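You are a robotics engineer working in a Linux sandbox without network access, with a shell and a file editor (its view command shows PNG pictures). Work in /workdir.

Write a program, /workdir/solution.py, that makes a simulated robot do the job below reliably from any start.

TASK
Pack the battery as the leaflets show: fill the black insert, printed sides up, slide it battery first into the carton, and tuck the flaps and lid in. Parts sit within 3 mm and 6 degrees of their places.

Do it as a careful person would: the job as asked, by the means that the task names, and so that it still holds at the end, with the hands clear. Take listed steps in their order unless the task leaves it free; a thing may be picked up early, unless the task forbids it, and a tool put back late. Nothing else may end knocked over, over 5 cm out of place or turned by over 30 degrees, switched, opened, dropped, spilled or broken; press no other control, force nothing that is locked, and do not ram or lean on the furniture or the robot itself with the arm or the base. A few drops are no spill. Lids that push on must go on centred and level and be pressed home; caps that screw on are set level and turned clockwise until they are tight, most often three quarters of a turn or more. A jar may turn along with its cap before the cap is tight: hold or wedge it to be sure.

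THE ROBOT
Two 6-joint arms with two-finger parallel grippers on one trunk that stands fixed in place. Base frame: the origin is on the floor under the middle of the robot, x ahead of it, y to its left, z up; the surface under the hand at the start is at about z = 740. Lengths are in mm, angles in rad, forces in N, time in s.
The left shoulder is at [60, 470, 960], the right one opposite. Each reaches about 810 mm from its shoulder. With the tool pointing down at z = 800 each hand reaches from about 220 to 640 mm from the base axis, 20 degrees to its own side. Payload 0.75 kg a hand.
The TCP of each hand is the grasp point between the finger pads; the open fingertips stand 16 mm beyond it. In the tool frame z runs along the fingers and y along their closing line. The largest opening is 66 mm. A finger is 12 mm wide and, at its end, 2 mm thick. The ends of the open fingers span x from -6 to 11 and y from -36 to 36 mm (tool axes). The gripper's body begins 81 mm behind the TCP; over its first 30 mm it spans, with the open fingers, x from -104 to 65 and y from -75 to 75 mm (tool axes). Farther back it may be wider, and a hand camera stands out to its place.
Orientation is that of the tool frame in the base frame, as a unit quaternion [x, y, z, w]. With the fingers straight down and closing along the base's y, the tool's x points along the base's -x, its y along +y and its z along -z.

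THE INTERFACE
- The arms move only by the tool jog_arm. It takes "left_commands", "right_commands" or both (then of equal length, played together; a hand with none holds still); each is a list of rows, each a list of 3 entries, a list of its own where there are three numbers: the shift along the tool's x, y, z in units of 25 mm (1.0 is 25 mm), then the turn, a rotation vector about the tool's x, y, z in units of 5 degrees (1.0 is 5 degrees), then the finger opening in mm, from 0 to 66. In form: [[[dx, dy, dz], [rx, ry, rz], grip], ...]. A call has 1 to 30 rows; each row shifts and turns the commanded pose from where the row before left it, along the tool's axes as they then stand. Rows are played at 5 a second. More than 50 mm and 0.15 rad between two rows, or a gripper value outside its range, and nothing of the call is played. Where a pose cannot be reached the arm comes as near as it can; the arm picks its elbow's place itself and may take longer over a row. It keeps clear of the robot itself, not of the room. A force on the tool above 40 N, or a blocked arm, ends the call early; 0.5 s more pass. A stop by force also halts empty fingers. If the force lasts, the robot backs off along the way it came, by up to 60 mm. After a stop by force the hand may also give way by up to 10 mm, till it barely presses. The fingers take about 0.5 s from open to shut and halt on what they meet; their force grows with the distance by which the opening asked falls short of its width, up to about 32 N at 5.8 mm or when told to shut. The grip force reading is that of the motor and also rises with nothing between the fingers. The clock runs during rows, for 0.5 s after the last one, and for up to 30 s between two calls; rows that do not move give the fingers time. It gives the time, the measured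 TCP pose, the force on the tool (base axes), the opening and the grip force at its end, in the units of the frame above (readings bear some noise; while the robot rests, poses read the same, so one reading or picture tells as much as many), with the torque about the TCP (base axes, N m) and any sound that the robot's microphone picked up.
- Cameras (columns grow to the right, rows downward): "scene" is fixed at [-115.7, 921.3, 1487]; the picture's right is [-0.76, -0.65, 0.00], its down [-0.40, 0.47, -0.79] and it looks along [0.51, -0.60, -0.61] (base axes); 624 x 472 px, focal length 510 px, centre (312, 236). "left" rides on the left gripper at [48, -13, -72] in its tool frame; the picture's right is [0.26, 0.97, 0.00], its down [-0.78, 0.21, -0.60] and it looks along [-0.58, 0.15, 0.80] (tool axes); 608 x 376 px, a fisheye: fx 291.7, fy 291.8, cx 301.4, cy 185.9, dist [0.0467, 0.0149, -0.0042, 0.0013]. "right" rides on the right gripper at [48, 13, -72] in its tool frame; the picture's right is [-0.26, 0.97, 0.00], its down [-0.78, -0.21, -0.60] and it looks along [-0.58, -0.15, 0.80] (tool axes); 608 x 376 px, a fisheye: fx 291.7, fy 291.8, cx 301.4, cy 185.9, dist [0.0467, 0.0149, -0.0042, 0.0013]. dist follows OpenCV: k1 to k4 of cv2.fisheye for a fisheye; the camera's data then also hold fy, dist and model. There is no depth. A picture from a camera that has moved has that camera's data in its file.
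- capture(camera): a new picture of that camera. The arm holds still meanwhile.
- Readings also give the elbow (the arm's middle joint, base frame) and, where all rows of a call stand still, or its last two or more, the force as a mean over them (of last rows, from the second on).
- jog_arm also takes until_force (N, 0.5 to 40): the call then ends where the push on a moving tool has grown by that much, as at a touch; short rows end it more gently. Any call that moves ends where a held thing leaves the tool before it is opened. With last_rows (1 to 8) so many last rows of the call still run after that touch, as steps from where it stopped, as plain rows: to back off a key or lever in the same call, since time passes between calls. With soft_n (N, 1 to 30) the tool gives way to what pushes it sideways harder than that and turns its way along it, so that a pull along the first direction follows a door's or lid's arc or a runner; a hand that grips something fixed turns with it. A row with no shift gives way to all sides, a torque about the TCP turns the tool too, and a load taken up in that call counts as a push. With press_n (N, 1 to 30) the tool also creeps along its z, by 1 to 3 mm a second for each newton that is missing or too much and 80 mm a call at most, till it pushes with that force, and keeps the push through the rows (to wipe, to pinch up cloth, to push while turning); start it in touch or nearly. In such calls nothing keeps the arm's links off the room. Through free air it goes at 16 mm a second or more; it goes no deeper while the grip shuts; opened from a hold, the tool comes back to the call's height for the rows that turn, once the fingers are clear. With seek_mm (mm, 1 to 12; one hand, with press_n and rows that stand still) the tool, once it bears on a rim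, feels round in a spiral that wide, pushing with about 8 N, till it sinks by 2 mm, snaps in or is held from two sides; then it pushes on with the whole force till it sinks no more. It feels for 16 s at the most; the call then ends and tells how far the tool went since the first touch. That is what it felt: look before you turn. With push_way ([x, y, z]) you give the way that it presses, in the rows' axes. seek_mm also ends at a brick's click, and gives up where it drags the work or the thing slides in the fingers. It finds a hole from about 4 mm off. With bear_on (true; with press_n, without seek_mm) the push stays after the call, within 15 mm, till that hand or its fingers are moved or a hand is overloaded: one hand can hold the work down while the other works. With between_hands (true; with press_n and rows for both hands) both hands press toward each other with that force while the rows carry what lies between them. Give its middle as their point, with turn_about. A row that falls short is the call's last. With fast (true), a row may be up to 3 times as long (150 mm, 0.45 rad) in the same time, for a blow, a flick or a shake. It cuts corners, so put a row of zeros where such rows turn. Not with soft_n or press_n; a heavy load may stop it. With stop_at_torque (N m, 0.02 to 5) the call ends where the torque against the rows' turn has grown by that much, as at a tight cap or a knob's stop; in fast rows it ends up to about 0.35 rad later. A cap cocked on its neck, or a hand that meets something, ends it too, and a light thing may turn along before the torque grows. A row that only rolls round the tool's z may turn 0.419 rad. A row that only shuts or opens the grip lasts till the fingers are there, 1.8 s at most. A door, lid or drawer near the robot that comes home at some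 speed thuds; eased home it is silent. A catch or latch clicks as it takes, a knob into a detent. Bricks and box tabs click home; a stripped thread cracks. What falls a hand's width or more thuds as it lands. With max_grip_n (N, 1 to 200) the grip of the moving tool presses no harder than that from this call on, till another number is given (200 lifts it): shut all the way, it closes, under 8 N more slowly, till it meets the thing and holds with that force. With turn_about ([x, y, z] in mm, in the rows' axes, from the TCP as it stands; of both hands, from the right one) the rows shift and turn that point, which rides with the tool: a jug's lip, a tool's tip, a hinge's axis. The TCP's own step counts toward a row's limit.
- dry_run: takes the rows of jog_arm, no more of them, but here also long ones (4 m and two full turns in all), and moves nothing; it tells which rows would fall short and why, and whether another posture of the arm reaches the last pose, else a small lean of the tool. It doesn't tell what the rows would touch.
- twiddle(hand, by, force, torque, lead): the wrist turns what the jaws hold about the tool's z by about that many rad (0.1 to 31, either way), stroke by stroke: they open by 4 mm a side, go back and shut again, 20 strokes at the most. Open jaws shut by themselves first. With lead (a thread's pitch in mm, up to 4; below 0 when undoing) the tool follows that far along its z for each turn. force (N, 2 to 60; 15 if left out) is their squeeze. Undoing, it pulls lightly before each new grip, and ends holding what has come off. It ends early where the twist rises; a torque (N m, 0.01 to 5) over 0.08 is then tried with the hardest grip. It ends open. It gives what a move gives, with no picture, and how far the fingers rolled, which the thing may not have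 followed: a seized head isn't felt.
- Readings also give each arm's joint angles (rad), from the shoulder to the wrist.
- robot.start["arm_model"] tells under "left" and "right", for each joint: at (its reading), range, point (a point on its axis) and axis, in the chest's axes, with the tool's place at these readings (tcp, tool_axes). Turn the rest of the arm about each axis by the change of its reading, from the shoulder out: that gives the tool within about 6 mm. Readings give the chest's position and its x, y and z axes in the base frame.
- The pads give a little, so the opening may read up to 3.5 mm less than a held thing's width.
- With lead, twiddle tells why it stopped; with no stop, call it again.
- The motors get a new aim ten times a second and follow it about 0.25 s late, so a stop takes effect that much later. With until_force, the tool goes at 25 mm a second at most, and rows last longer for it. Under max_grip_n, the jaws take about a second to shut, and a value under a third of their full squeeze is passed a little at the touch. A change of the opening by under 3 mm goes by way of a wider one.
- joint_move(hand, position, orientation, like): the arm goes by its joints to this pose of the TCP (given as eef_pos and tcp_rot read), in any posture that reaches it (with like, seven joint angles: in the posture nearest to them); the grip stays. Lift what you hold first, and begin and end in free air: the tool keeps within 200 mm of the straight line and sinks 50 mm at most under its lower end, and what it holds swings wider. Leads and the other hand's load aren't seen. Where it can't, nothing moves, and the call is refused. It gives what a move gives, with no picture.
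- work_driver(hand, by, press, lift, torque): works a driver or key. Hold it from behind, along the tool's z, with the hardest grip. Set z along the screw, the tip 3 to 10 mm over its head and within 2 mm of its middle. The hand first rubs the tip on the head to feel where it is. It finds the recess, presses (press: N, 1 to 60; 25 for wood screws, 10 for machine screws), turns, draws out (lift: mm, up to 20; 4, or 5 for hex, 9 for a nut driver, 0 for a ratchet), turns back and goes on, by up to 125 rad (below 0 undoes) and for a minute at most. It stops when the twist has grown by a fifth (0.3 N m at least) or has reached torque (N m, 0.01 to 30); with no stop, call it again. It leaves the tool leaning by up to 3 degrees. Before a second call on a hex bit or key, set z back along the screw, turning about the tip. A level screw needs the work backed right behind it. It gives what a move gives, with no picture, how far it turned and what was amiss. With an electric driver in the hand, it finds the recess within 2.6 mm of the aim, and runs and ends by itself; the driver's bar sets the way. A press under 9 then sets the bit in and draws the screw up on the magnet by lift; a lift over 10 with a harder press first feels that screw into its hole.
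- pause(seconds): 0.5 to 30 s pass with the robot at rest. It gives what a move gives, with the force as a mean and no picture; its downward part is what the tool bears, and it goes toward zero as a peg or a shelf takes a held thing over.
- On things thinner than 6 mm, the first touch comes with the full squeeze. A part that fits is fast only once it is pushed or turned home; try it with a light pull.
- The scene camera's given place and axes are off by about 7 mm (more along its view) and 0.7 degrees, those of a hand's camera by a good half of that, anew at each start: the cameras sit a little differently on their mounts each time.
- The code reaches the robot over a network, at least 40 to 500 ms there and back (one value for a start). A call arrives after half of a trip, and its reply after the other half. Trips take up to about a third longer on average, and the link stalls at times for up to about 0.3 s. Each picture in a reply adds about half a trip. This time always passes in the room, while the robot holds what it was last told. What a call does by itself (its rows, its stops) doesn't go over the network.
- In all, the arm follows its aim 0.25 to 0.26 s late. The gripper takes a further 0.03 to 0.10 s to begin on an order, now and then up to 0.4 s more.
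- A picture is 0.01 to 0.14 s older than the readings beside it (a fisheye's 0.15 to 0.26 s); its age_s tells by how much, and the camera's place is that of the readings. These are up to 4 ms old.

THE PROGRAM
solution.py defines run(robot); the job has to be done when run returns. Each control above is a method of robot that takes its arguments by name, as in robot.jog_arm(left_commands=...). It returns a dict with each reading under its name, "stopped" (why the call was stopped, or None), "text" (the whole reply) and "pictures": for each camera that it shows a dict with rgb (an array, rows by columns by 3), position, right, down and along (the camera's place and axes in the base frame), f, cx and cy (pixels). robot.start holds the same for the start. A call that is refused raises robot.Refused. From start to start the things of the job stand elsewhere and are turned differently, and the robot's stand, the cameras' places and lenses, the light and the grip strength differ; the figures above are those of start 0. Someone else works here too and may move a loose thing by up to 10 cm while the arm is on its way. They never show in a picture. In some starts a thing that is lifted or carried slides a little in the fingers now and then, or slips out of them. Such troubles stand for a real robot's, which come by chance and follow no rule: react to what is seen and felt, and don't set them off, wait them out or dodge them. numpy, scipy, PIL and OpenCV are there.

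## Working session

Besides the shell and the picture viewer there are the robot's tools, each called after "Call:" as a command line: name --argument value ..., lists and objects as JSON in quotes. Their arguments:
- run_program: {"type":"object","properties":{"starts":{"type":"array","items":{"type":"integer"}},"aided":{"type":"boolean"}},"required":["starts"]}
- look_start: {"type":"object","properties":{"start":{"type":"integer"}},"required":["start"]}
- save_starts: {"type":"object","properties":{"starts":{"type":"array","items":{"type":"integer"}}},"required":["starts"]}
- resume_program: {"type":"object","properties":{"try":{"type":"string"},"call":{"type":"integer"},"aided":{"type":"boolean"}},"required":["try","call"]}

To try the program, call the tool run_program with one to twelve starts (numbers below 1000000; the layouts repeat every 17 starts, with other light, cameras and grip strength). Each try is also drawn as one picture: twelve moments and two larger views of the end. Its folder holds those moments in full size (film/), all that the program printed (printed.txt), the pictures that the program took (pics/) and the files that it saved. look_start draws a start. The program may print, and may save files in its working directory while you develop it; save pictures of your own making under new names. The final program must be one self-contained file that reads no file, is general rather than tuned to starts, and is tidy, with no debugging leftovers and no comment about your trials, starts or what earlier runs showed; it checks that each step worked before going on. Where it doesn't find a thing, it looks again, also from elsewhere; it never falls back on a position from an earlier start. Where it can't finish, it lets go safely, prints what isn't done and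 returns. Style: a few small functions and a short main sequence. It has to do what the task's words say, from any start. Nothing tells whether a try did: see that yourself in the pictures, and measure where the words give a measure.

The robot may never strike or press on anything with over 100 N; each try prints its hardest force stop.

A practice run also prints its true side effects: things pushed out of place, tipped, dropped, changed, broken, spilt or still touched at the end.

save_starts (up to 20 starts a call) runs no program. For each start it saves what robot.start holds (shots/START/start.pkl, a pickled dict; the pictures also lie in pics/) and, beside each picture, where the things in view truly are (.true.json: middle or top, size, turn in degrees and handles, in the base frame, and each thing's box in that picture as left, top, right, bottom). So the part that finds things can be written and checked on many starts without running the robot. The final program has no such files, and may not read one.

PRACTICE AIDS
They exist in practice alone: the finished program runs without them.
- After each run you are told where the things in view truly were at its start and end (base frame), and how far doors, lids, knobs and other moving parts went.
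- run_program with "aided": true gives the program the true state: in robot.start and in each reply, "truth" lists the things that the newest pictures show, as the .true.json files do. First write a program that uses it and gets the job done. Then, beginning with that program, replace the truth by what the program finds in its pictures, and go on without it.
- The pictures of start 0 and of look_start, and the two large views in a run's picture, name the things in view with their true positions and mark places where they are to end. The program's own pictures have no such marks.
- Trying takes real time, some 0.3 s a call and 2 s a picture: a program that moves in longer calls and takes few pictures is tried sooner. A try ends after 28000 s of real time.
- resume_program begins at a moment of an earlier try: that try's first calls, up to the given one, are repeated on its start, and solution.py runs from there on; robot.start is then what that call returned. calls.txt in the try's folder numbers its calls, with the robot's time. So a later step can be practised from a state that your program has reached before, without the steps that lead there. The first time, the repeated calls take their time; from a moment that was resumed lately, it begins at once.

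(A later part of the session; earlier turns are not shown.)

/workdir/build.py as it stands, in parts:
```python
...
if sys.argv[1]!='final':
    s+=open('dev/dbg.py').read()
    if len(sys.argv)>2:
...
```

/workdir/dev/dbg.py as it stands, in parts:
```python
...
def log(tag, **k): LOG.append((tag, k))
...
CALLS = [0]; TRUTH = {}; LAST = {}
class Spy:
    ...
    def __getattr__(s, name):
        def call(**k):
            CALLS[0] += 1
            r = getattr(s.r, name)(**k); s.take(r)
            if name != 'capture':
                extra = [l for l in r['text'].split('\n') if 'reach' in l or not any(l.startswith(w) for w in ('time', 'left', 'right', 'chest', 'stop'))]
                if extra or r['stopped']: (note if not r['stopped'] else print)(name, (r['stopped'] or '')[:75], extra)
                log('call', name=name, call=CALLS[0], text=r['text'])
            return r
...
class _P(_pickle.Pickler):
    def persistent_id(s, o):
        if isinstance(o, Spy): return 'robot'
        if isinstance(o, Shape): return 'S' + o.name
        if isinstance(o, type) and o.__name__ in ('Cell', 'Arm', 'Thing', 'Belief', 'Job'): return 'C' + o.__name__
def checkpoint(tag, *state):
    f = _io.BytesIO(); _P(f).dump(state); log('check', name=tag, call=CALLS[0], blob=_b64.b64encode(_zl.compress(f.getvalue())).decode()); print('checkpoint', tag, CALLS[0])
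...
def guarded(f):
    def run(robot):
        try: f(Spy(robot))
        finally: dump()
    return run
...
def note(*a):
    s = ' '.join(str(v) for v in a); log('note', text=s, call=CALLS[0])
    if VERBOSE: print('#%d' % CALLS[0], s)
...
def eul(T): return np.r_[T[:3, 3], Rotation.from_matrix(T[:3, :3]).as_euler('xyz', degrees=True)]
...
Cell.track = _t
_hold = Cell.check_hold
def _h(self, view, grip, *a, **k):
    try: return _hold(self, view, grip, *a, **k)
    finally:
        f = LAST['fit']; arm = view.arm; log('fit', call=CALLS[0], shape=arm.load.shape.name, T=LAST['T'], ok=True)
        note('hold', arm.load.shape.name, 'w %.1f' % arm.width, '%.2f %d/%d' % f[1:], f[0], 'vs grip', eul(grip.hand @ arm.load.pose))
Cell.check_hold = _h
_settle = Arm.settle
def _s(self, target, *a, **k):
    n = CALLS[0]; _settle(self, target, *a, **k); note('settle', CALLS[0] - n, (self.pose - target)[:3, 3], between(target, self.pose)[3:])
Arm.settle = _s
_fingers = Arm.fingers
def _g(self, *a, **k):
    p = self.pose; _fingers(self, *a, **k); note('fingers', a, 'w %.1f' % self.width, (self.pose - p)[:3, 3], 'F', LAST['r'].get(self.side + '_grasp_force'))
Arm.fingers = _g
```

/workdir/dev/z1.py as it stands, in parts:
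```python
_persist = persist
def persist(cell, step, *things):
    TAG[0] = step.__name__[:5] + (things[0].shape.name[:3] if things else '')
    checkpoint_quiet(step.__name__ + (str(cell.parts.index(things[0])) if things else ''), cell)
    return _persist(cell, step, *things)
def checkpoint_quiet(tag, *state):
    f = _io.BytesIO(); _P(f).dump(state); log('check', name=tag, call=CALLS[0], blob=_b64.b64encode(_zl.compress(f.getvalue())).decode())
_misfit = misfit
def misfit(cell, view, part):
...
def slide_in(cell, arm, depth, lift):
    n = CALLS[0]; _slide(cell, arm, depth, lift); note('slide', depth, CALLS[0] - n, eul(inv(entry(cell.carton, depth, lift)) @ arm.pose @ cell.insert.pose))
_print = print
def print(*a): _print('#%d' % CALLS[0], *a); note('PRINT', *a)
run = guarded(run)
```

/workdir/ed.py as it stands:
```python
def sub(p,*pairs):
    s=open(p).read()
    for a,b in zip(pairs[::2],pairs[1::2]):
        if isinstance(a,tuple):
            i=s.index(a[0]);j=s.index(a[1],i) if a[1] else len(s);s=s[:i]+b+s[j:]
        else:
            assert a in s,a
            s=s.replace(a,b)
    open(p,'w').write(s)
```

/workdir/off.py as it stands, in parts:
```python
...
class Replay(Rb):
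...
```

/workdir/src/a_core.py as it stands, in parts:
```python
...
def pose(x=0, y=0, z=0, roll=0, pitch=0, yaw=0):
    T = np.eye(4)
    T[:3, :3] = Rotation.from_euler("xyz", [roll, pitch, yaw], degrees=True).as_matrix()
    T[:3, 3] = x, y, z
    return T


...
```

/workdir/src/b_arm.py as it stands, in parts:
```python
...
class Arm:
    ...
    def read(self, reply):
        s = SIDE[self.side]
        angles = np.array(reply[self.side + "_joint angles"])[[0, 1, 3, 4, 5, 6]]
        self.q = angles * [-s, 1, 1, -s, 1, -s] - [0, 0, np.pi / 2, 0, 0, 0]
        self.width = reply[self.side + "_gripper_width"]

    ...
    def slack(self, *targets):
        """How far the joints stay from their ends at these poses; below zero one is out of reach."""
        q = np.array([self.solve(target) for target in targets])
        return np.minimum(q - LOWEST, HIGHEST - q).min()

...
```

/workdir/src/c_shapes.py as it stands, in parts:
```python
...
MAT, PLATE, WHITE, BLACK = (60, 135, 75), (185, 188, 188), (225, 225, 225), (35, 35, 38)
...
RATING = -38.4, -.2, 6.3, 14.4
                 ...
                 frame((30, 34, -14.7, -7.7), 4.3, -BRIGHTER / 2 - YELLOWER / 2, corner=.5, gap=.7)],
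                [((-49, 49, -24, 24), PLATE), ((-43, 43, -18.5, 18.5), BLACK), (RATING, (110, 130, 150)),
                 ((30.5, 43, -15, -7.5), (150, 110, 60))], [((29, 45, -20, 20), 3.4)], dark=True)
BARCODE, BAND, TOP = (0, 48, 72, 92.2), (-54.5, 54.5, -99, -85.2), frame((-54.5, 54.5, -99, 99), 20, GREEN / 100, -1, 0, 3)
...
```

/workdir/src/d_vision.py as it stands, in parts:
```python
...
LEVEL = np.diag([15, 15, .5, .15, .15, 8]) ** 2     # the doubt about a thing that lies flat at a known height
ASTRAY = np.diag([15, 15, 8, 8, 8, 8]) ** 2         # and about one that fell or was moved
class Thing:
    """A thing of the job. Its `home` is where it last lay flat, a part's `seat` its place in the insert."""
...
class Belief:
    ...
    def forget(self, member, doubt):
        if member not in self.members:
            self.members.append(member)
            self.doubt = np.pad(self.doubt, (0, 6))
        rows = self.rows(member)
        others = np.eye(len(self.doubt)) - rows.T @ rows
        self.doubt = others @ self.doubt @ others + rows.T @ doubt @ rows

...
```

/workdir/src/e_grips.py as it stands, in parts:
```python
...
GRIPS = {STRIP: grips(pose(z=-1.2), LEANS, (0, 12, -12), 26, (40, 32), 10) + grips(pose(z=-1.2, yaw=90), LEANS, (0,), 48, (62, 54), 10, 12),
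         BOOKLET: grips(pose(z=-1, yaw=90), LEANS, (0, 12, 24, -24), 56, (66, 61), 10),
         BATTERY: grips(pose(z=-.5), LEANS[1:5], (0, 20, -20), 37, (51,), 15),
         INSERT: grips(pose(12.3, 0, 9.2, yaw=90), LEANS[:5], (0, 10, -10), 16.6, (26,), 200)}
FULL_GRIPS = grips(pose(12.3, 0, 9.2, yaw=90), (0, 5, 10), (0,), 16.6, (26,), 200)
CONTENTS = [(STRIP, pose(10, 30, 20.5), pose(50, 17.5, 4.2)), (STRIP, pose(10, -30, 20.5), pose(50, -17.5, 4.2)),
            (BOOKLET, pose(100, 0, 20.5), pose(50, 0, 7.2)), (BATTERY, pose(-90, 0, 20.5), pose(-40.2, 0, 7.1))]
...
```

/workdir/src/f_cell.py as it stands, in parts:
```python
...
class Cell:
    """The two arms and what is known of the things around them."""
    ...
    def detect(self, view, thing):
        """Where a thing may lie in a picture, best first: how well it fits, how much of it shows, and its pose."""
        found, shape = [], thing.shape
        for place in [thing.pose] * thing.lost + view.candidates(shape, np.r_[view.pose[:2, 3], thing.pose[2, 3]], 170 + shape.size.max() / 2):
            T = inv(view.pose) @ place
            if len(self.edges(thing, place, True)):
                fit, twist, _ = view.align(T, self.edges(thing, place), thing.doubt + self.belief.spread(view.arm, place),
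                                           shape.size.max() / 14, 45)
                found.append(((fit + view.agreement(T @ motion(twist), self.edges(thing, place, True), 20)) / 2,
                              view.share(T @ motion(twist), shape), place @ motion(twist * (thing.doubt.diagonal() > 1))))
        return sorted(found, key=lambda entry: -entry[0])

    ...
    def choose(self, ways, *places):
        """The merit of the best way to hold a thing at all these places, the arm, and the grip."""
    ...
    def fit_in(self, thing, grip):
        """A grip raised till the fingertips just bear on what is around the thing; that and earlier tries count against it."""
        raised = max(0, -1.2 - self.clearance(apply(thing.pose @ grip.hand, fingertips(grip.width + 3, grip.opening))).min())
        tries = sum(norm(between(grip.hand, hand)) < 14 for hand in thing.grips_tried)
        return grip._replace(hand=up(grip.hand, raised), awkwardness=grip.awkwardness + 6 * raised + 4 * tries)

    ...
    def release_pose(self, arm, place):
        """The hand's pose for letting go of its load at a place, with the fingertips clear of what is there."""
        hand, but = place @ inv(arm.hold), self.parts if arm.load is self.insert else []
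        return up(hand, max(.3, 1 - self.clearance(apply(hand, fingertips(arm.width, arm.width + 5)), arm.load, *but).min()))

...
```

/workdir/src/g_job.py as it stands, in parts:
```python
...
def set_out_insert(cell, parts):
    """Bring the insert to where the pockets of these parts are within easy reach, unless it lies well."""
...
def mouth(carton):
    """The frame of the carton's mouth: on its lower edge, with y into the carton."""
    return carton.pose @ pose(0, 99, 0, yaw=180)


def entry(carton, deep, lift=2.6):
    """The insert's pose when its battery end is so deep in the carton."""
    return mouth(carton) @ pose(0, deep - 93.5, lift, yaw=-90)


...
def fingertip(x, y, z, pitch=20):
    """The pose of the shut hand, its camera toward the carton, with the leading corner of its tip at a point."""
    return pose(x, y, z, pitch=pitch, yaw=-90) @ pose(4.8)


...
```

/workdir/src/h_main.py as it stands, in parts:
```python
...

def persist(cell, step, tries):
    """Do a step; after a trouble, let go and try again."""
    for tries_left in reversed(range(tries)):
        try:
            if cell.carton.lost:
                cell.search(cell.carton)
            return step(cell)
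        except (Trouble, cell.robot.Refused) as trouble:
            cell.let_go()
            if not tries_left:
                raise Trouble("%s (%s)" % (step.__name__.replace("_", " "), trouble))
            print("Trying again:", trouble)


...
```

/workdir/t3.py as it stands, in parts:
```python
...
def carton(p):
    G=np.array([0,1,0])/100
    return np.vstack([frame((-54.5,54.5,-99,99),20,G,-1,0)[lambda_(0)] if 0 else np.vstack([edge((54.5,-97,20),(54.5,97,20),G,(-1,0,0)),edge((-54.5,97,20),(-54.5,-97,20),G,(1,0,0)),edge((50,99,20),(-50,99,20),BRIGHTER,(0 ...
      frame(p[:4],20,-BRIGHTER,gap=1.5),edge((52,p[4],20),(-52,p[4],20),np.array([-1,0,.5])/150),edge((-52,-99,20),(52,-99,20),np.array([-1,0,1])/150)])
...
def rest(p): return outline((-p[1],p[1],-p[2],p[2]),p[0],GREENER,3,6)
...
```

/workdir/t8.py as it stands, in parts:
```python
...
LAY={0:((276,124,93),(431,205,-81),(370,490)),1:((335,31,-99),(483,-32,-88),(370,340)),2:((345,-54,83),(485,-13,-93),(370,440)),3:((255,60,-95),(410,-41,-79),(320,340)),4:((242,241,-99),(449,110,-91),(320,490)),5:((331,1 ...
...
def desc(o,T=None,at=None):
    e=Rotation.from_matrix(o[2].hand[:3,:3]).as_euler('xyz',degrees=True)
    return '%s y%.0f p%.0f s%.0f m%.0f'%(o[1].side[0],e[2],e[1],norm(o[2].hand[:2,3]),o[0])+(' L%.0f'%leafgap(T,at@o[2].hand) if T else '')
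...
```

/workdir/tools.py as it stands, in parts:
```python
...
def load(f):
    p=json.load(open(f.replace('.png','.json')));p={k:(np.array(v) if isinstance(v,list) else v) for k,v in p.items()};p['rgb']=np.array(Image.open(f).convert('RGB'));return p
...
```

```bash
cd /workdir; head -3 dev/z1.py; python3 - <<'EOF'
from ed import sub
z=open('dev/z1.py').read();i=z.index('run = guarded(run)')
open('dev/dbg.py','a').write(z[:i]);open('dev/z1.py','w').write(z[i:])
sub('src/c_shapes.py',
('[((-49, 49, -24, 24), PLATE)',', [((29, 45'),
'''[((-43, 43, -18.5, 18.5), BLACK), (RATING, (130, 150, 170)), ((30, 43, -15, -7.5), (150, 110, 60)),
                 ((-38, -10, -1.5, 3.5), (80, 85, 90)), ((-38, 17, -10, -3), (55, 55, 60)), ((4, 19, -15, -11.5), (110, 120, 130)),
                 ((-38, -17, -15, -12), (80, 80, 85))]''')
sub('src/f_cell.py','[thing.pose] * thing.lost +','[thing.pose] +')
sub('dev/dbg.py',
"        if isinstance(o, Shape): return 'S' + o.name\n","        if isinstance(o, Shape): return 'S' + o.name\n        if o is LEVEL or o is ASTRAY: return 'CLEVEL' if o is LEVEL else 'CASTRAY'\n",
('_hold = Cell.check_hold','_settle = '),
'''_hold = Cell.check_hold
def _h(self, arm):
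    try: return _hold(self, arm)
    finally:
        f = LAST['fit']; log('fit', call=CALLS[0], shape=arm.load.shape.name, T=LAST['T'], ok=True)
        note('hold', arm.load.shape.name, 'w %.1f' % arm.width, '%.2f %d/%d' % f[1:], f[0], 'hand', eul(inv(arm.hold)))
Cell.check_hold = _h
_grasp = Cell.grasp
def _gr(self, thing, *a):
    TAG[0] = thing.shape.name[:3]; arm = _grasp(self, thing, *a)
    note('GRASP', arm.side, thing.shape.name, 'level' if thing.doubt is LEVEL else 'astray', eul(thing.pose), 'grip', eul(thing.grips_tried[-1]), 'got', eul(inv(arm.hold))[:3]); return arm
Cell.grasp = _gr
_adopt = Cell.adopt
def _ad(self, view, thing, place):
    r = _adopt(self, view, thing, place)
    if thing.lost: note('ADOPT', thing.shape.name, r, eul(place), '->', eul(thing.pose), 'level' if thing.doubt is LEVEL else 'astray')
    return r
Cell.adopt = _ad
_letgo = Cell.let_go
def _lg(self):
    _letgo(self); N['trouble'] = N.get('trouble', 0) + 1; checkpoint_quiet('trouble%d' % N['trouble'], self)
Cell.let_go = _lg; N = {}
_fill = fill
def fill(cell, part): checkpoint_quiet('fill%d' % cell.parts.index(part), cell); _fill(cell, part)
_start = start_insert
def start_insert(cell): checkpoint_quiet('start_insert', cell); _start(cell)
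''',
('def persist(cell','def checkpoint_quiet'),
'''def persist(cell, step, tries):
    TAG[0] = step.__name__[:5]; checkpoint_quiet(step.__name__, cell)
    return _persist(cell, step, tries)
''',
('_misfit = misfit','_band = '),
'''_misfit = lies_in_pocket
def lies_in_pocket(cell, view, part):
    r = _misfit(cell, view, part); note('misfit', part.shape.name, r, LAST['fit'][0], '%.2f %d/%d' % LAST['fit'][1:]); log('fit', call=CALLS[0], shape=part.shape.name, T=LAST['T'], ok=r); return r
''',
'@ arm.pose @ cell.insert.pose))','@ arm.pose @ arm.hold))',
"(note if not r['stopped'] else print)(name, (r['stopped'] or '')[:75], extra)","note(name, (r['stopped'] or '')[:75], extra)",
"def print(*a): _print('#%d' % CALLS[0], *a)","def print(*a): _print('#%d' % CALLS[0], ' '.join(map(str, a)).replace('the arm was stopped: stopped in ', '').replace('; the commanded pose is now the measured one', ''))")
EOF
cat > t29.py <<'EOF'
# plans for all layouts
from t8 import *
for n,(i,r,k) in LAY.items():
    c=Cell(Replay());t0=time.time()
    c.insert.pose=pose(*i[:2],740,yaw=i[2]);c.rest.pose=pose(*r[:2],740,yaw=r[2]);c.carton.pose=pose(*k,770.5,yaw=180)
    c.parts=[Thing(s,c.rest.pose@st,seat) for s,st,seat in CONTENTS]
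    for t in (c.insert,c.rest,c.carton,*c.parts): c.belief.forget(t,LEVEL)
    out=[]
    def pick(th,ways,goal):
        o=c.choose([c.fit_in(th,w) for w in ways],th.pose,goal);out.append(desc(o)+' z%.1f o%d'%(o[2].hand[2,3],o[2].opening));arm=o[1];arm.load=th;arm.hold=inv(o[2].hand)
        out[-1]+=' r%.1f'%(c.release_pose(arm,goal)@arm.hold-goal)[2,3];arm.load=None;return arm
    c.pick=pick;c.put_down=lambda a,p:setattr(c.insert,'pose',p);c.sight=lambda *a:0;c.look=lambda a:0
    set_out_insert(c,c.parts);t1=time.time()-t0
    if not out: out.append('-')
    for p in c.parts: pick(p,GRIPS[p.shape],c.insert.pose@p.seat);p.seated=True
    pick(c.insert,FULL_GRIPS,entry(c.carton,87))
    print(n,'%.0fs'%t1,' | '.join(out),'%.2f'%c.left.slack(mouth(c.carton)@fingertip(0,-125,6,15)))
EOF
python3 build.py z1.py; python3 t29.py
```

```text
_persist = persist
def persist(cell, step, *things):
    TAG[0] = step.__name__[:5] + (things[0].shape.name[:3] if things else '')
0 0s l y90 p0 s12 m14 z9.2 o26 r0.3 | l y0 p10 s0 m12 z-0.4 o40 r11.7 | l y0 p10 s0 m14 z-0.4 o40 r11.7 | l y-90 p10 s0 m14 z-0.2 o66 r8.5 | l y0 p10 s0 m14 z0.3 o51 r0.3 | l y90 p5 s12 m15 z9.6 o26 r0.3 0.68
1 1s - | r y0 p20 s0 m4 z0.4 o40 r11.7 | r y0 p10 s0 m10 z-0.4 o40 r11.7 | r y-90 p0 s0 m10 z-1.0 o66 r9.5 | l y180 p10 s0 m14 z0.3 o51 r0.3 | l y90 p5 s12 m15 z9.6 o26 r0.3 0.38
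2 1s l y90 p10 s12 m14 z10.0 o26 r0.3 | r y0 p20 s12 m2 z0.4 o40 r11.7 | r y0 p10 s0 m10 z-0.4 o40 r11.7 | r y-90 p10 s0 m10 z-0.2 o66 r8.5 | l y180 p10 s0 m14 z0.3 o51 r0.3 | l y90 p5 s12 m15 z9.6 o26 r0.3 0.60
3 1s l y90 p10 s12 m14 z10.0 o26 r0.3 | r y0 p10 s0 m8 z-0.4 o40 r11.7 | r y0 p10 s0 m10 z-0.4 o40 r11.7 | r y-90 p0 s0 m10 z-1.0 o66 r9.5 | l y0 p10 s0 m14 z0.3 o51 r0.3 | l y90 p5 s12 m15 z9.6 o26 r0.3 0.47
4 1s l y90 p20 s12 m12 z10.8 o26 r0.3 | l y180 p10 s0 m12 z-0.4 o40 r11.7 | l y0 p10 s0 m14 z-0.4 o40 r11.7 | l y-90 p10 s0 m13 z-0.2 o66 r8.5 | l y0 p10 s0 m14 z0.3 o51 r0.3 | l y90 p5 s12 m15 z9.6 o26 r0.3 0.76
5 0s - | l y180 p10 s0 m12 z-0.4 o40 r11.7 | l y0 p10 s0 m14 z-0.4 o40 r11.7 | l y-90 p0 s24 m9 z-1.0 o66 r9.5 | l y0 p10 s0 m14 z0.3 o51 r0.3 | l y90 p5 s12 m15 z9.6 o26 r0.3 0.50
6 1s l y90 p10 s12 m14 z10.0 o26 r0.3 | l y180 p10 s12 m10 z-0.4 o40 r11.7 | l y180 p10 s0 m14 z-0.4 o40 r11.7 | r y-90 p0 s0 m10 z-1.0 o66 r9.5 | l y0 p10 s0 m14 z0.3 o51 r0.3 | l y90 p5 s12 m15 z9.6 o26 r0.3 0.58
7 1s l y90 p20 s16 m10 z10.8 o26 r0.3 | l y180 p10 s0 m12 z-0.4 o40 r11.7 | l y180 p10 s0 m14 z-0.4 o40 r11.7 | r y-90 p10 s0 m10 z-0.2 o66 r8.5 | l y0 p10 s0 m14 z0.3 o51 r0.3 | l y90 p5 s12 m15 z9.6 o26 r0.3 0.76
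8 1s l y90 p10 s12 m14 z10.0 o26 r0.3 | l y180 p10 s0 m12 z-0.4 o40 r11.7 | l y180 p10 s0 m14 z-0.4 o40 r11.7 | r y-90 p10 s0 m10 z-0.2 o66 r8.5 | l y0 p10 s0 m14 z0.3 o51 r0.3 | l y90 p5 s12 m15 z9.6 o26 r0.3 0.68
9 1s l y-90 p0 s12 m9 z9.2 o26 r0.3 | r y0 p10 s0 m8 z-0.4 o40 r11.7 | l y180 p10 s0 m14 z-0.4 o40 r11.7 | r y-90 p0 s0 m10 z-1.0 o66 r9.5 | l y0 p10 s0 m14 z0.3 o51 r0.3 | l y90 p5 s12 m15 z9.6 o26 r0.3 0.47
10 0s - | l y180 p10 s0 m12 z-0.4 o40 r11.7 | l y0 p10 s0 m14 z-0.4 o40 r11.7 | l y-90 p10 s0 m14 z-0.2 o66 r8.5 | l y0 p10 s0 m14 z0.3 o51 r0.3 | l y90 p5 s12 m15 z9.6 o26 r0.3 0.58
11 1s r y-90 p10 s12 m10 z10.0 o26 r0.3 | l y-90 p27 s0 m-4 z1.0 o62 r11.7 | l y180 p20 s0 m12 z0.4 o40 r11.7 | l y-90 p33 s24 m-3 z1.6 o66 r8.5 | l y180 p10 s0 m14 z0.3 o51 r0.3 | l y-90 p5 s12 m15 z9.6 o26 r0.3 0.27
12 0s l y90 p10 s12 m14 z10.0 o26 r0.3 | l y180 p10 s0 m12 z-0.4 o40 r11.7 | l y0 p10 s0 m14 z-0.4 o40 r11.7 | l y-90 p20 s0 m12 z0.6 o66 r8.5 | l y0 p10 s0 m14 z0.3 o51 r0.3 | l y90 p5 s12 m15 z9.6 o26 r0.3 0.60
13 1s l y90 p20 s16 m10 z10.8 o26 r0.3 | l y180 p10 s0 m12 z-0.4 o40 r11.7 | l y180 p10 s0 m7 z-0.4 o40 r11.7 | r y-90 p0 s0 m9 z-1.0 o66 r9.5 | l y0 p10 s0 m14 z0.3 o51 r0.3 | l y90 p5 s12 m15 z9.6 o26 r0.3 0.68
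14 0s l y90 p10 s12 m14 z10.0 o26 r0.3 | l y180 p10 s0 m12 z-0.4 o40 r11.7 | l y0 p10 s0 m14 z-0.4 o40 r11.7 | l y-90 p20 s0 m12 z0.6 o66 r8.5 | l y0 p10 s0 m14 z0.3 o51 r0.3 | l y90 p5 s12 m15 z9.6 o26 r0.3 0.68
15 1s l y90 p10 s12 m14 z10.0 o26 r0.3 | l y180 p27 s0 m4 z1.0 o40 r11.7 | l y180 p10 s0 m14 z-0.4 o40 r11.7 | r y-90 p33 s24 m-1 z1.6 o66 r8.5 | l y180 p10 s0 m14 z0.3 o51 r0.3 | l y90 p5 s12 m15 z9.6 o26 r0.3 0.58
16 0s - | l y0 p10 s0 m12 z-0.4 o40 r11.7 | l y0 p10 s0 m14 z-0.4 o40 r11.7 | l y-90 p0 s12 m11 z-1.0 o66 r9.5 | l y0 p10 s0 m14 z0.3 o51 r0.3 | l y90 p5 s12 m15 z9.6 o26 r0.3 0.75
```

```bash
cd /workdir; sed -i 's/arm.load=th;/arm.load=th;arm.width=o[2].width-.5;/' t29.py; python3 t29.py | cut -d'|' -f2-5 | sed 's/ m-\?[0-9]* z[-0-9.]* o[0-9]*//g' | sed -n '1,3p;12p;16p'; cat dev/z1.py
```

```text
 l y0 p10 s0 r4.9 | l y0 p10 s0 r4.9 | l y-90 p10 s0 r8.5 | l y0 p10 s0 r0.3 
 r y0 p20 s0 r4.9 | r y0 p10 s0 r4.9 | r y-90 p0 s0 r9.5 | l y180 p10 s0 r0.3 
 r y0 p20 s12 r4.9 | r y0 p10 s0 r4.9 | r y-90 p10 s0 r8.5 | l y180 p10 s0 r0.3 
 l y-90 p27 s0 r6.9 | l y180 p20 s0 r4.9 | l y-90 p33 s24 r8.5 | l y180 p10 s0 r0.3 
 l y180 p27 s0 r4.9 | l y180 p10 s0 r4.9 | r y-90 p33 s24 r8.5 | l y180 p10 s0 r0.3 
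run = guarded(run)
```

Call:
run_program --starts '[3,4,8,10,11,13,14,15]' --aided true

```text
start 3: the program ran to its end; ended at 544 s after 259 calls; force stops 2, the hardest at 46 N; side effects: none; picture: runs/032_start3/film.png
truly, at the start (base frame, mm): pocket insert middle [255.0, 60.0, 747.0], turned -95.0 degrees; replacement battery middle [392.0, 47.0, 762.0], turned -79.0 degrees; warranty booklet middle [430.0, -139.0, 761.0], turned -79.0 degrees; adhesive strip pack middle [383.0, -57.0, 761.0], turned -79.0 degrees; adhesive strip pack middle [441.0, -45.0, 761.0], turned -79.0 degrees; open battery carton middle [320.0, 340.0, 780.0], turned 180.0 degrees; dust flap middle [376.0, 232.0, 781.0], turned to 105.0 degrees (shut 0.0, open 150.0); tuck tongue middle [320.0, 216.0, 768.0], turned to 80.0 degrees (shut -20.0, open 90.0); dust flap middle [264.0, 232.0, 781.0], turned to 105.0 degrees (shut 0.0, open 150.0); carton lid middle [320.0, 231.0, 769.0], turned to 100.0 degrees (shut 0.0, open 175.0); parts rest middle [410.0, -41.0, 750.0], turned -79.0 degrees; leaflet middle [672.0, -73.0, 873.0], turned -90.0 degrees; white cell nest middle [475.0, -438.0, 746.0], turned -90.0 degrees; leaflet middle [655.0, 375.0, 873.0], turned -82.0 degrees; slim sample battery middle [625.0, -447.0, 762.0], turned 0.0 degrees; blue cell nest middle [475.0, -523.0, 746.0], turned -90.0 degrees
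truly, at the end (base frame, mm): pocket insert middle [357.0, 318.0, 786.0], turned -126.0 degrees; warranty booklet middle [326.0, 278.0, 785.0], turned -126.0 degrees; open battery carton middle [374.0, 337.0, 789.0], turned 143.0 degrees; dust flap middle [351.0, 219.0, 788.0], turned to 80.8 degrees (shut 0.0, open 150.0); tuck tongue middle [301.0, 238.0, 774.0], turned to 91.4 degrees (shut -20.0, open 90.0); carton lid middle [310.0, 250.0, 775.0], turned to 89.9 degrees (shut 0.0, open 175.0); dust flap middle [267.0, 282.0, 781.0], turned to 89.2 degrees (shut 0.0, open 150.0); white cell nest middle [475.0, -438.0, 746.0], turned -90.0 degrees; blue cell nest middle [475.0, -523.0, 746.0], turned -90.0 degrees; parts rest middle [410.0, -41.0, 750.0], turned -79.0 degrees; yellow cell nest middle [475.0, -608.0, 746.0], turned -90.0 degrees; leaflet middle [655.0, 375.0, 873.0], turned -82.0 degrees; slim sample battery middle [625.0, -447.0, 762.0], turned 0.0 degrees; short sample battery middle [625.0, -525.0, 762.0], turned 0.0 degrees; cell rest middle [625.0, -525.0, 750.0], turned -90.0 degrees; long sample battery middle [625.0, -603.0, 762.0], turned 0.0 degrees
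truly, parts that move: dust flap turns from 0 (shut) to 150 (open) degrees: 105 at the start, 105 to 105 on the way, 105 at the end; tuck tongue turns from -20 (shut) to 90 (open) degrees: 80 at the start, 80 to 91.9 on the way, 91.4 at the end; dust flap turns from 0 (shut) to 150 (open) degrees: 105 at the start, 105 to 105 on the way, 105 at the end; carton lid turns from 0 (shut) to 175 (open) degrees: 100 at the start, 89.2 to 102.7 on the way, 89.9 at the end; dust flap turns from 0 (shut) to 150 (open) degrees: 105 at the start, 80.5 to 105 on the way, 80.5 at the end; dust flap turns from 0 (shut) to 150 (open) degrees: 105 at the start, 105 to 105 on the way, 105 at the end; dust flap turns from 0 (shut) to 150 (open) degrees: 105 at the start, 105 to 105 on the way, 105 at the end; dust flap turns from 0 (shut) to 150 (open) degrees: 66.7 at the start, 66.7 to 66.7 on the way, 66.7 at the end
#222 Trying again: the carton is not where it was
#236 Trying again: row 8 (left hand): the force on the tool passed its limit at 41 N (the readings are from after the stop)
#241 Trying again: the carton is not where it was
#259 Not done: fold flaps (row 7 (left hand): the force on the tool passed its limit at 46 N (the readings are from after the stop))

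start 4: the program ran to its end; ended at 629 s after 299 calls; force stops 0; side effects: none; picture: runs/032_start4/film.png
truly, at the start (base frame, mm): pocket insert middle [242.0, 241.0, 747.0], turned -99.0 degrees; replacement battery middle [450.0, 200.0, 762.0], turned -91.0 degrees; warranty booklet middle [447.0, 10.0, 761.0], turned -91.0 degrees; adhesive strip pack middle [419.0, 101.0, 761.0], turned -91.0 degrees; adhesive strip pack middle [479.0, 100.0, 761.0], turned -91.0 degrees; open battery carton middle [320.0, 490.0, 780.0], turned 180.0 degrees; dust flap middle [376.0, 382.0, 781.0], turned to 105.0 degrees (shut 0.0, open 150.0); carton lid middle [320.0, 381.0, 769.0], turned to 100.0 degrees (shut 0.0, open 175.0); dust flap middle [264.0, 382.0, 781.0], turned to 105.0 degrees (shut 0.0, open 150.0); tuck tongue middle [320.0, 366.0, 768.0], turned to 80.0 degrees (shut -20.0, open 90.0); parts rest middle [449.0, 110.0, 750.0], turned -91.0 degrees; leaflet middle [675.0, 69.0, 873.0], turned -90.0 degrees; white cell nest middle [475.0, -288.0, 746.0], turned -90.0 degrees; leaflet middle [673.0, 528.0, 873.0], turned -101.0 degrees; blue cell nest middle [475.0, -373.0, 746.0], turned -90.0 degrees; slim sample battery middle [625.0, -297.0, 762.0], turned 0.0 degrees
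truly, at the end (base frame, mm): pocket insert middle [319.0, 489.0, 779.0], turned -89.0 degrees; open battery carton middle [320.0, 490.0, 780.0], turned 180.0 degrees; dust flap middle [273.0, 386.0, 781.0], turned to 37.8 degrees (shut 0.0, open 150.0); tuck tongue middle [320.0, 367.0, 768.0], turned to 80.1 degrees (shut -20.0, open 90.0); carton lid middle [320.0, 381.0, 769.0], turned to 100.2 degrees (shut 0.0, open 175.0); dust flap middle [367.0, 385.0, 781.0], turned to 40.9 degrees (shut 0.0, open 150.0); yellow cell nest middle [475.0, -458.0, 746.0], turned -90.0 degrees; blue cell nest middle [475.0, -373.0, 746.0], turned -90.0 degrees; parts rest middle [449.0, 110.0, 750.0], turned -91.0 degrees; white cell nest middle [475.0, -288.0, 746.0], turned -90.0 degrees; long sample battery middle [625.0, -453.0, 762.0], turned 0.0 degrees; short sample battery middle [625.0, -375.0, 762.0], turned 0.0 degrees; cell rest middle [625.0, -375.0, 750.0], turned -90.0 degrees; leaflet middle [673.0, 528.0, 873.0], turned -101.0 degrees; slim sample battery middle [625.0, -297.0, 762.0], turned 0.0 degrees
truly, parts that move: dust flap turns from 0 (shut) to 150 (open) degrees: 105 at the start, -0 to 105 on the way, 40.9 at the end; carton lid turns from 0 (shut) to 175 (open) degrees: 100 at the start, 100 to 100.2 on the way, 100.2 at the end; dust flap turns from 0 (shut) to 150 (open) degrees: 105 at the start, -0 to 105 on the way, 37.8 at the end; tuck tongue turns from -20 (shut) to 90 (open) degrees: 80 at the start, 80 to 80.1 on the way, 80.1 at the end; dust flap turns from 0 (shut) to 150 (open) degrees: 105 at the start, 40.9 to 105 on the way, 40.9 at the end; dust flap turns from 0 (shut) to 150 (open) degrees: 43.8 at the start, 17.1 to 43.8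 on the way, 40.8 at the end
#117 Trying again: the insert is not where it was
#239 Trying again: the carton is not where it was
#259 Trying again: the carton is not where it was
#279 Trying again: the carton is not where it was
#299 Not done: fold flaps (the carton is not where it was)

start 8: the program ran to its end; ended at 1041 s after 473 calls; force stops 0; side effects: none; picture: runs/032_start8/film.png
truly, at the start (base frame, mm): pocket insert middle [302.0, 167.0, 747.0], turned -88.0 degrees; replacement battery middle [444.0, 164.0, 762.0], turned -84.0 degrees; warranty booklet middle [463.0, -25.0, 761.0], turned -84.0 degrees; adhesive strip pack middle [424.0, 61.0, 761.0], turned -84.0 degrees; adhesive strip pack middle [484.0, 68.0, 761.0], turned -84.0 degrees; open battery carton middle [370.0, 490.0, 780.0], turned 180.0 degrees; dust flap middle [426.0, 382.0, 781.0], turned to 105.0 degrees (shut 0.0, open 150.0); carton lid middle [370.0, 381.0, 769.0], turned to 100.0 degrees (shut 0.0, open 175.0); tuck tongue middle [370.0, 366.0, 768.0], turned to 80.0 degrees (shut -20.0, open 90.0); dust flap middle [314.0, 382.0, 781.0], turned to 105.0 degrees (shut 0.0, open 150.0); leaflet middle [646.0, 530.0, 873.0], turned -86.0 degrees; parts rest middle [453.0, 75.0, 750.0], turned -84.0 degrees; white cell nest middle [525.0, -288.0, 746.0], turned -90.0 degrees
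truly, at the end (base frame, mm): open battery carton middle [370.0, 490.0, 780.0], turned -180.0 degrees; tuck tongue middle [370.0, 394.0, 788.0], turned to -7.6 degrees (shut -20.0, open 90.0); carton lid middle [370.0, 388.0, 780.0], turned to 11.8 degrees (shut 0.0, open 175.0); yellow cell nest middle [525.0, -458.0, 746.0], turned -90.0 degrees; blue cell nest middle [525.0, -373.0, 746.0], turned -90.0 degrees; white cell nest middle [525.0, -288.0, 746.0], turned -90.0 degrees; leaflet middle [646.0, 530.0, 873.0], turned -86.0 degrees; long sample battery middle [675.0, -453.0, 762.0], turned 0.0 degrees; short sample battery middle [675.0, -375.0, 762.0], turned 0.0 degrees; cell rest middle [675.0, -375.0, 750.0], turned -90.0 degrees; slim sample battery middle [675.0, -297.0, 762.0], turned 0.0 degrees
truly, parts that move: dust flap turns from 0 (shut) to 150 (open) degrees: 105 at the start, 1.7 to 105 on the way, 5.8 at the end; carton lid turns from 0 (shut) to 175 (open) degrees: 100 at the start, -0 to 100.1 on the way, 11.8 at the end; tuck tongue turns from -20 (shut) to 90 (open) degrees: 80 at the start, -25 to 80 on the way, -7.6 at the end; dust flap turns from 0 (shut) to 150 (open) degrees: 105 at the start, -0 to 105 on the way, 5.8 at the end; dust flap turns from 0 (shut) to 150 (open) degrees: 105 at the start, 105 to 105 on the way, 105 at the end; dust flap turns from 0 (shut) to 150 (open) degrees: 105 at the start, -0 to 105 on the way, 43.6 at the end
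#192 Trying again: row 6 (left hand): the held thing left the tool
#222 Trying again: the insert is not held
#256 Trying again: row 4 (left hand): the held thing left the tool
#291 Trying again: the insert is not held
#316 Trying again: row 4 (left hand): the held thing left the tool
#473 The battery is packed.

start 10: the program ran to its end; ended at 472 s after 234 calls; force stops 0; side effects: none; picture: runs/032_start10/film.png
truly, at the start (base frame, mm): pocket insert middle [338.0, 189.0, 747.0], turned -79.0 degrees; replacement battery middle [542.0, 271.0, 762.0], turned -105.0 degrees; warranty booklet middle [493.0, 87.0, 761.0], turned -105.0 degrees; adhesive strip pack middle [487.0, 182.0, 761.0], turned -105.0 degrees; adhesive strip pack middle [545.0, 166.0, 761.0], turned -105.0 degrees; open battery carton middle [420.0, 490.0, 780.0], turned 180.0 degrees; dust flap middle [364.0, 382.0, 781.0], turned to 105.0 degrees (shut 0.0, open 150.0); tuck tongue middle [420.0, 366.0, 768.0], turned to 80.0 degrees (shut -20.0, open 90.0); carton lid middle [420.0, 381.0, 769.0], turned to 100.0 degrees (shut 0.0, open 175.0); dust flap middle [476.0, 382.0, 781.0], turned to 105.0 degrees (shut 0.0, open 150.0); parts rest middle [519.0, 184.0, 750.0], turned -105.0 degrees; white cell nest middle [575.0, -288.0, 746.0], turned -90.0 degrees; leaflet middle [745.0, 72.0, 873.0], turned -93.0 degrees
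truly, at the end (base frame, mm): open battery carton middle [420.0, 490.0, 780.0], turned 180.0 degrees; tuck tongue middle [420.0, 393.0, 788.0], turned to -7.8 degrees (shut -20.0, open 90.0); carton lid middle [420.0, 388.0, 780.0], turned to 12.1 degrees (shut 0.0, open 175.0); yellow cell nest middle [575.0, -458.0, 746.0], turned -90.0 degrees; blue cell nest middle [575.0, -373.0, 746.0], turned -90.0 degrees; white cell nest middle [575.0, -288.0, 746.0], turned -90.0 degrees; parts rest middle [519.0, 184.0, 750.0], turned -105.0 degrees
truly, parts that move: dust flap turns from 0 (shut) to 150 (open) degrees: 105 at the start, -0 to 105 on the way, 5.9 at the end; tuck tongue turns from -20 (shut) to 90 (open) degrees: 80 at the start, -25 to 80 on the way, -7.8 at the end; carton lid turns from 0 (shut) to 175 (open) degrees: 100 at the start, -0 to 100.2 on the way, 12.1 at the end; dust flap turns from 0 (shut) to 150 (open) degrees: 105 at the start, -0 to 105 on the way, 5.9 at the end; dust flap turns from 0 (shut) to 150 (open) degrees: 105 at the start, 38.7 to 105 on the way, 38.7 at the end; dust flap turns from 0 (shut) to 150 (open) degrees: 105 at the start, 105 to 105 on the way, 105 at the end; dust flap turns from 0 (shut) to 150 (open) degrees: 105 at the start, 105 to 105 on the way, 105 at the end; dust flap turns from 0 (shut) to 150 (open) degrees: 105 at the start, 105 to 105 on the way, 105 at the end
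#48 Trying again: row 14 (left hand): the held thing left the tool
#234 The battery is packed.

start 11: the program ran to its end; ended at 1005 s after 345 calls; force stops 0; side effects: rp insert is still touched; picture: runs/032_start11/film.png
truly, at the start (base frame, mm): pocket insert middle [389.0, -64.0, 747.0], turned 91.0 degrees; replacement battery middle [568.0, 184.0, 762.0], turned -96.0 degrees; warranty booklet middle [548.0, -5.0, 761.0], turned -96.0 degrees; adhesive strip pack middle [528.0, 88.0, 761.0], turned -96.0 degrees; adhesive strip pack middle [587.0, 81.0, 761.0], turned -96.0 degrees; open battery carton middle [470.0, 390.0, 780.0], turned 180.0 degrees; dust flap middle [414.0, 282.0, 781.0], turned to 105.0 degrees (shut 0.0, open 150.0); tuck tongue middle [470.0, 266.0, 768.0], turned to 80.0 degrees (shut -20.0, open 90.0); carton lid middle [470.0, 281.0, 769.0], turned to 100.0 degrees (shut 0.0, open 175.0); dust flap middle [526.0, 282.0, 781.0], turned to 105.0 degrees (shut 0.0, open 150.0); parts rest middle [559.0, 94.0, 750.0], turned -96.0 degrees
truly, at the end (base frame, mm): pocket insert middle [501.0, 59.0, 935.0], turned 180.0 degrees; replacement battery middle [568.0, 184.0, 762.0], turned -96.0 degrees; warranty booklet middle [548.0, -5.0, 761.0], turned -96.0 degrees; adhesive strip pack middle [528.0, 88.0, 761.0], turned -96.0 degrees; adhesive strip pack middle [451.0, 41.0, 936.0], turned 180.0 degrees; open battery carton middle [470.0, 390.0, 780.0], turned 180.0 degrees; parts rest middle [559.0, 94.0, 750.0], turned -96.0 degrees; tuck tongue middle [470.0, 266.0, 768.0], turned to 80.0 degrees (shut -20.0, open 90.0); dust flap middle [414.0, 282.0, 781.0], turned to 105.0 degrees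 (shut 0.0, open 150.0); carton lid middle [470.0, 281.0, 769.0], turned to 100.0 degrees (shut 0.0, open 175.0); leaflet middle [784.0, -31.0, 873.0], turned -89.0 degrees; white cell nest middle [625.0, -388.0, 746.0], turned -90.0 degrees; blue cell nest middle [625.0, -473.0, 746.0], turned -90.0 degrees; yellow cell nest middle [625.0, -558.0, 746.0], turned -90.0 degrees
truly, parts that move: dust flap turns from 0 (shut) to 150 (open) degrees: 105 at the start, 105 to 105 on the way, 105 at the end; tuck tongue turns from -20 (shut) to 90 (open) degrees: 80 at the start, 80 to 80 on the way, 80 at the end; carton lid turns from 0 (shut) to 175 (open) degrees: 100 at the start, 100 to 100 on the way, 100 at the end; dust flap turns from 0 (shut) to 150 (open) degrees: 105 at the start, 105 to 105 on the way, 105 at the end; dust flap turns from 0 (shut) to 150 (open) degrees: 105 at the start, 105 to 105 on the way, 105 at the end
#81 Trying again: the strip pack does not lie in its pocket
#112 Trying again: the strip pack was not found
#141 Trying again: the strip pack was not found
#171 Trying again: the strip pack was not found
#200 Trying again: the strip pack was not found
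#229 Trying again: the strip pack was not found
#258 Trying again: the strip pack was not found
#287 Trying again: the strip pack was not found
#316 Trying again: the strip pack was not found
#345 Not done: load carton (the strip pack was not found)

start 13: the program ran to its end; ended at 930 s after 369 calls; force stops 1, the hardest at 45 N; side effects: none; picture: runs/032_start13/film.png
truly, at the start (base frame, mm): pocket insert middle [227.0, 86.0, 747.0], turned -74.0 degrees; replacement battery middle [412.0, 129.0, 762.0], turned -99.0 degrees; warranty booklet middle [383.0, -59.0, 761.0], turned -99.0 degrees; adhesive strip pack middle [367.0, 34.0, 761.0], turned -99.0 degrees; adhesive strip pack middle [427.0, 25.0, 761.0], turned -99.0 degrees; open battery carton middle [320.0, 440.0, 780.0], turned 180.0 degrees; dust flap middle [376.0, 332.0, 781.0], turned to 105.0 degrees (shut 0.0, open 150.0); tuck tongue middle [320.0, 316.0, 768.0], turned to 80.0 degrees (shut -20.0, open 90.0); carton lid middle [320.0, 331.0, 769.0], turned to 100.0 degrees (shut 0.0, open 175.0); dust flap middle [264.0, 332.0, 781.0], turned to 105.0 degrees (shut 0.0, open 150.0); parts rest middle [399.0, 40.0, 750.0], turned -99.0 degrees; leaflet middle [649.0, 14.0, 873.0], turned -92.0 degrees; white cell nest middle [475.0, -338.0, 746.0], turned -90.0 degrees; leaflet middle [653.0, 476.0, 873.0], turned -88.0 degrees
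truly, at the end (base frame, mm): pocket insert middle [343.0, 416.0, 786.0], turned -91.0 degrees; replacement battery middle [342.0, 455.0, 793.0], turned -91.0 degrees; warranty booklet middle [341.0, 366.0, 783.0], turned -92.0 degrees; open battery carton middle [347.0, 524.0, 799.0], turned 178.0 degrees; dust flap middle [397.0, 416.0, 791.0], turned to 81.2 degrees (shut 0.0, open 150.0); dust flap middle [292.0, 418.0, 782.0], turned to 89.9 degrees (shut 0.0, open 150.0); blue cell nest middle [475.0, -423.0, 746.0], turned -90.0 degrees; yellow cell nest middle [475.0, -508.0, 746.0], turned -90.0 degrees; white cell nest middle [475.0, -338.0, 746.0], turned -90.0 degrees; leaflet middle [653.0, 476.0, 873.0], turned -88.0 degrees; short sample battery middle [625.0, -425.0, 762.0], turned 0.0 degrees; parts rest middle [399.0, 40.0, 750.0], turned -99.0 degrees; long sample battery middle [625.0, -503.0, 762.0], turned 0.0 degrees; slim sample battery middle [625.0, -347.0, 762.0], turned 0.0 degrees; cell rest middle [625.0, -425.0, 750.0], turned -90.0 degrees
truly, parts that move: dust flap turns from 0 (shut) to 150 (open) degrees: 105 at the start, 105 to 105 on the way, 105 at the end; tuck tongue turns from -20 (shut) to 90 (open) degrees: 80 at the start, 80 to 95 on the way, 91.3 at the end; carton lid turns from 0 (shut) to 175 (open) degrees: 100 at the start, 83.2 to 101.1 on the way, 83.4 at the end; dust flap turns from 0 (shut) to 150 (open) degrees: 105 at the start, 105 to 105 on the way, 105 at the end; dust flap turns from 0 (shut) to 150 (open) degrees: 105 at the start, 88.7 to 105 on the way, 89.6 at the end; dust flap turns from 0 (shut) to 150 (open) degrees: 105 at the start, 105 to 105 on the way, 105 at the end; dust flap turns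 from 0 (shut) to 150 (open) degrees: 105 at the start, 105 to 105 on the way, 105 at the end; dust flap turns from 0 (shut) to 150 (open) degrees: 107 at the start, 107 to 107 on the way, 107 at the end
#57 Trying again: the insert has turned in the fingers
#252 Trying again: the carton is not where it was
#272 Trying again: the carton is not where it was
#302 Trying again: the lid is not tucked in
#315 Trying again: the carton is not where it was
#335 Trying again: the carton is not where it was
#355 Trying again: the carton is not where it was
#369 Not done: tuck lid (row 8 (left hand): the force on the tool passed its limit at 45 N (the readings are from after the stop))

start 14: the program ran to its end; ended at 739 s after 276 calls; force stops 0; side effects: none; picture: runs/032_start14/film.png
truly, at the start (base frame, mm): pocket insert middle [332.0, 37.0, 747.0], turned 90.0 degrees; replacement battery middle [459.0, 208.0, 762.0], turned -88.0 degrees; warranty booklet middle [467.0, 19.0, 761.0], turned -88.0 degrees; adhesive strip pack middle [433.0, 107.0, 761.0], turned -88.0 degrees; adhesive strip pack middle [493.0, 110.0, 761.0], turned -88.0 degrees; open battery carton middle [320.0, 440.0, 780.0], turned 180.0 degrees; dust flap middle [376.0, 332.0, 781.0], turned to 105.0 degrees (shut 0.0, open 150.0); carton lid middle [320.0, 331.0, 769.0], turned to 100.0 degrees (shut 0.0, open 175.0); tuck tongue middle [320.0, 316.0, 768.0], turned to 80.0 degrees (shut -20.0, open 90.0); white cell nest middle [475.0, -338.0, 746.0], turned -90.0 degrees; parts rest middle [463.0, 118.0, 750.0], turned -88.0 degrees; leaflet middle [666.0, 482.0, 873.0], turned -97.0 degrees; blue cell nest middle [475.0, -423.0, 746.0], turned -90.0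 degrees; leaflet middle [676.0, 15.0, 873.0], turned -85.0 degrees; slim sample battery middle [625.0, -347.0, 762.0], turned 0.0 degrees; short sample battery middle [625.0, -425.0, 762.0], turned 0.0 degrees
truly, at the end (base frame, mm): open battery carton middle [320.0, 440.0, 780.0], turned 180.0 degrees; tuck tongue middle [320.0, 343.0, 788.0], turned to -7.5 degrees (shut -20.0, open 90.0); carton lid middle [320.0, 338.0, 780.0], turned to 11.7 degrees (shut 0.0, open 175.0); parts rest middle [463.0, 118.0, 750.0], turned -88.0 degrees; blue cell nest middle [475.0, -423.0, 746.0], turned -90.0 degrees; yellow cell nest middle [475.0, -508.0, 746.0], turned -90.0 degrees; white cell nest middle [475.0, -338.0, 746.0], turned -90.0 degrees; short sample battery middle [625.0, -425.0, 762.0], turned 0.0 degrees; long sample battery middle [625.0, -503.0, 762.0], turned 0.0 degrees; slim sample battery middle [625.0, -347.0, 762.0], turned 0.0 degrees; cell rest middle [625.0, -425.0, 750.0], turned -90.0 degrees; leaflet middle [666.0, 482.0, 873.0], turned -97.0 degrees
truly, parts that move: dust flap turns from 0 (shut) to 150 (open) degrees: 105 at the start, 1.7 to 105 on the way, 5.8 at the end; carton lid turns from 0 (shut) to 175 (open) degrees: 100 at the start, -0 to 100.1 on the way, 11.7 at the end; tuck tongue turns from -20 (shut) to 90 (open) degrees: 80 at the start, -25 to 80 on the way, -7.5 at the end; dust flap turns from 0 (shut) to 150 (open) degrees: 105 at the start, -0 to 105 on the way, 5.7 at the end; dust flap turns from 0 (shut) to 150 (open) degrees: 105 at the start, 105 to 105 on the way, 105 at the end; dust flap turns from 0 (shut) to 150 (open) degrees: 105 at the start, -0 to 105 on the way, 5.7 at the end
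#212 Trying again: the carton is not where it was
#228 Trying again: the carton is not where it was
#244 Trying again: the carton is not where it was
#260 Trying again: the carton is not where it was
#276 Not done: tuck lid (the carton is not where it was)

start 15: the program ran to its end; ended at 536 s after 237 calls; force stops 0; side effects: none; picture: runs/032_start15/film.png
truly, at the start (base frame, mm): pocket insert middle [353.0, 66.0, 747.0], turned 75.0 degrees; replacement battery middle [530.0, 178.0, 762.0], turned -85.0 degrees; warranty booklet middle [547.0, -11.0, 761.0], turned -85.0 degrees; adhesive strip pack middle [509.0, 76.0, 761.0], turned -85.0 degrees; adhesive strip pack middle [569.0, 81.0, 761.0], turned -85.0 degrees; open battery carton middle [420.0, 490.0, 780.0], turned 180.0 degrees; dust flap middle [364.0, 382.0, 781.0], turned to 105.0 degrees (shut 0.0, open 150.0); tuck tongue middle [420.0, 366.0, 768.0], turned to 80.0 degrees (shut -20.0, open 90.0); carton lid middle [420.0, 381.0, 769.0], turned to 100.0 degrees (shut 0.0, open 175.0); dust flap middle [476.0, 382.0, 781.0], turned to 105.0 degrees (shut 0.0, open 150.0); parts rest middle [538.0, 88.0, 750.0], turned -85.0 degrees; white cell nest middle [575.0, -288.0, 746.0], turned -90.0 degrees; blue cell nest middle [575.0, -373.0, 746.0], turned -90.0 degrees; leaflet middle [729.0, 72.0, 873.0], turned -88.0 degrees
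truly, at the end (base frame, mm): open battery carton middle [420.0, 490.0, 780.0], turned 180.0 degrees; tuck tongue middle [420.0, 393.0, 788.0], turned to -7.6 degrees (shut -20.0, open 90.0); carton lid middle [420.0, 388.0, 780.0], turned to 11.8 degrees (shut 0.0, open 175.0); yellow cell nest middle [575.0, -458.0, 746.0], turned -90.0 degrees; blue cell nest middle [575.0, -373.0, 746.0], turned -90.0 degrees; white cell nest middle [575.0, -288.0, 746.0], turned -90.0 degrees; leaflet middle [689.0, 530.0, 873.0], turned -87.0 degrees
truly, parts that move: dust flap turns from 0 (shut) to 150 (open) degrees: 105 at the start, -0 to 105 on the way, 5.8 at the end; tuck tongue turns from -20 (shut) to 90 (open) degrees: 80 at the start, -25 to 80 on the way, -7.6 at the end; carton lid turns from 0 (shut) to 175 (open) degrees: 100 at the start, -0 to 100.1 on the way, 11.8 at the end; dust flap turns from 0 (shut) to 150 (open) degrees: 105 at the start, -0 to 105 on the way, 5.8 at the end; dust flap turns from 0 (shut) to 150 (open) degrees: 105 at the start, 5.8 to 105 on the way, 5.8 at the end; dust flap turns from 0 (shut) to 150 (open) degrees: 105 at the start, 105 to 105 on the way, 105 at the end; dust flap turns from 0 (shut) to 150 (open) degrees: 105 at the start, 105 to 105 on the way, 105 at the end; dust flap turns from 0 (shut) to 150 (open) degrees: 105 at the start, 105 to 105 on the way, 105 at the end
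#237 The battery is packed.
```

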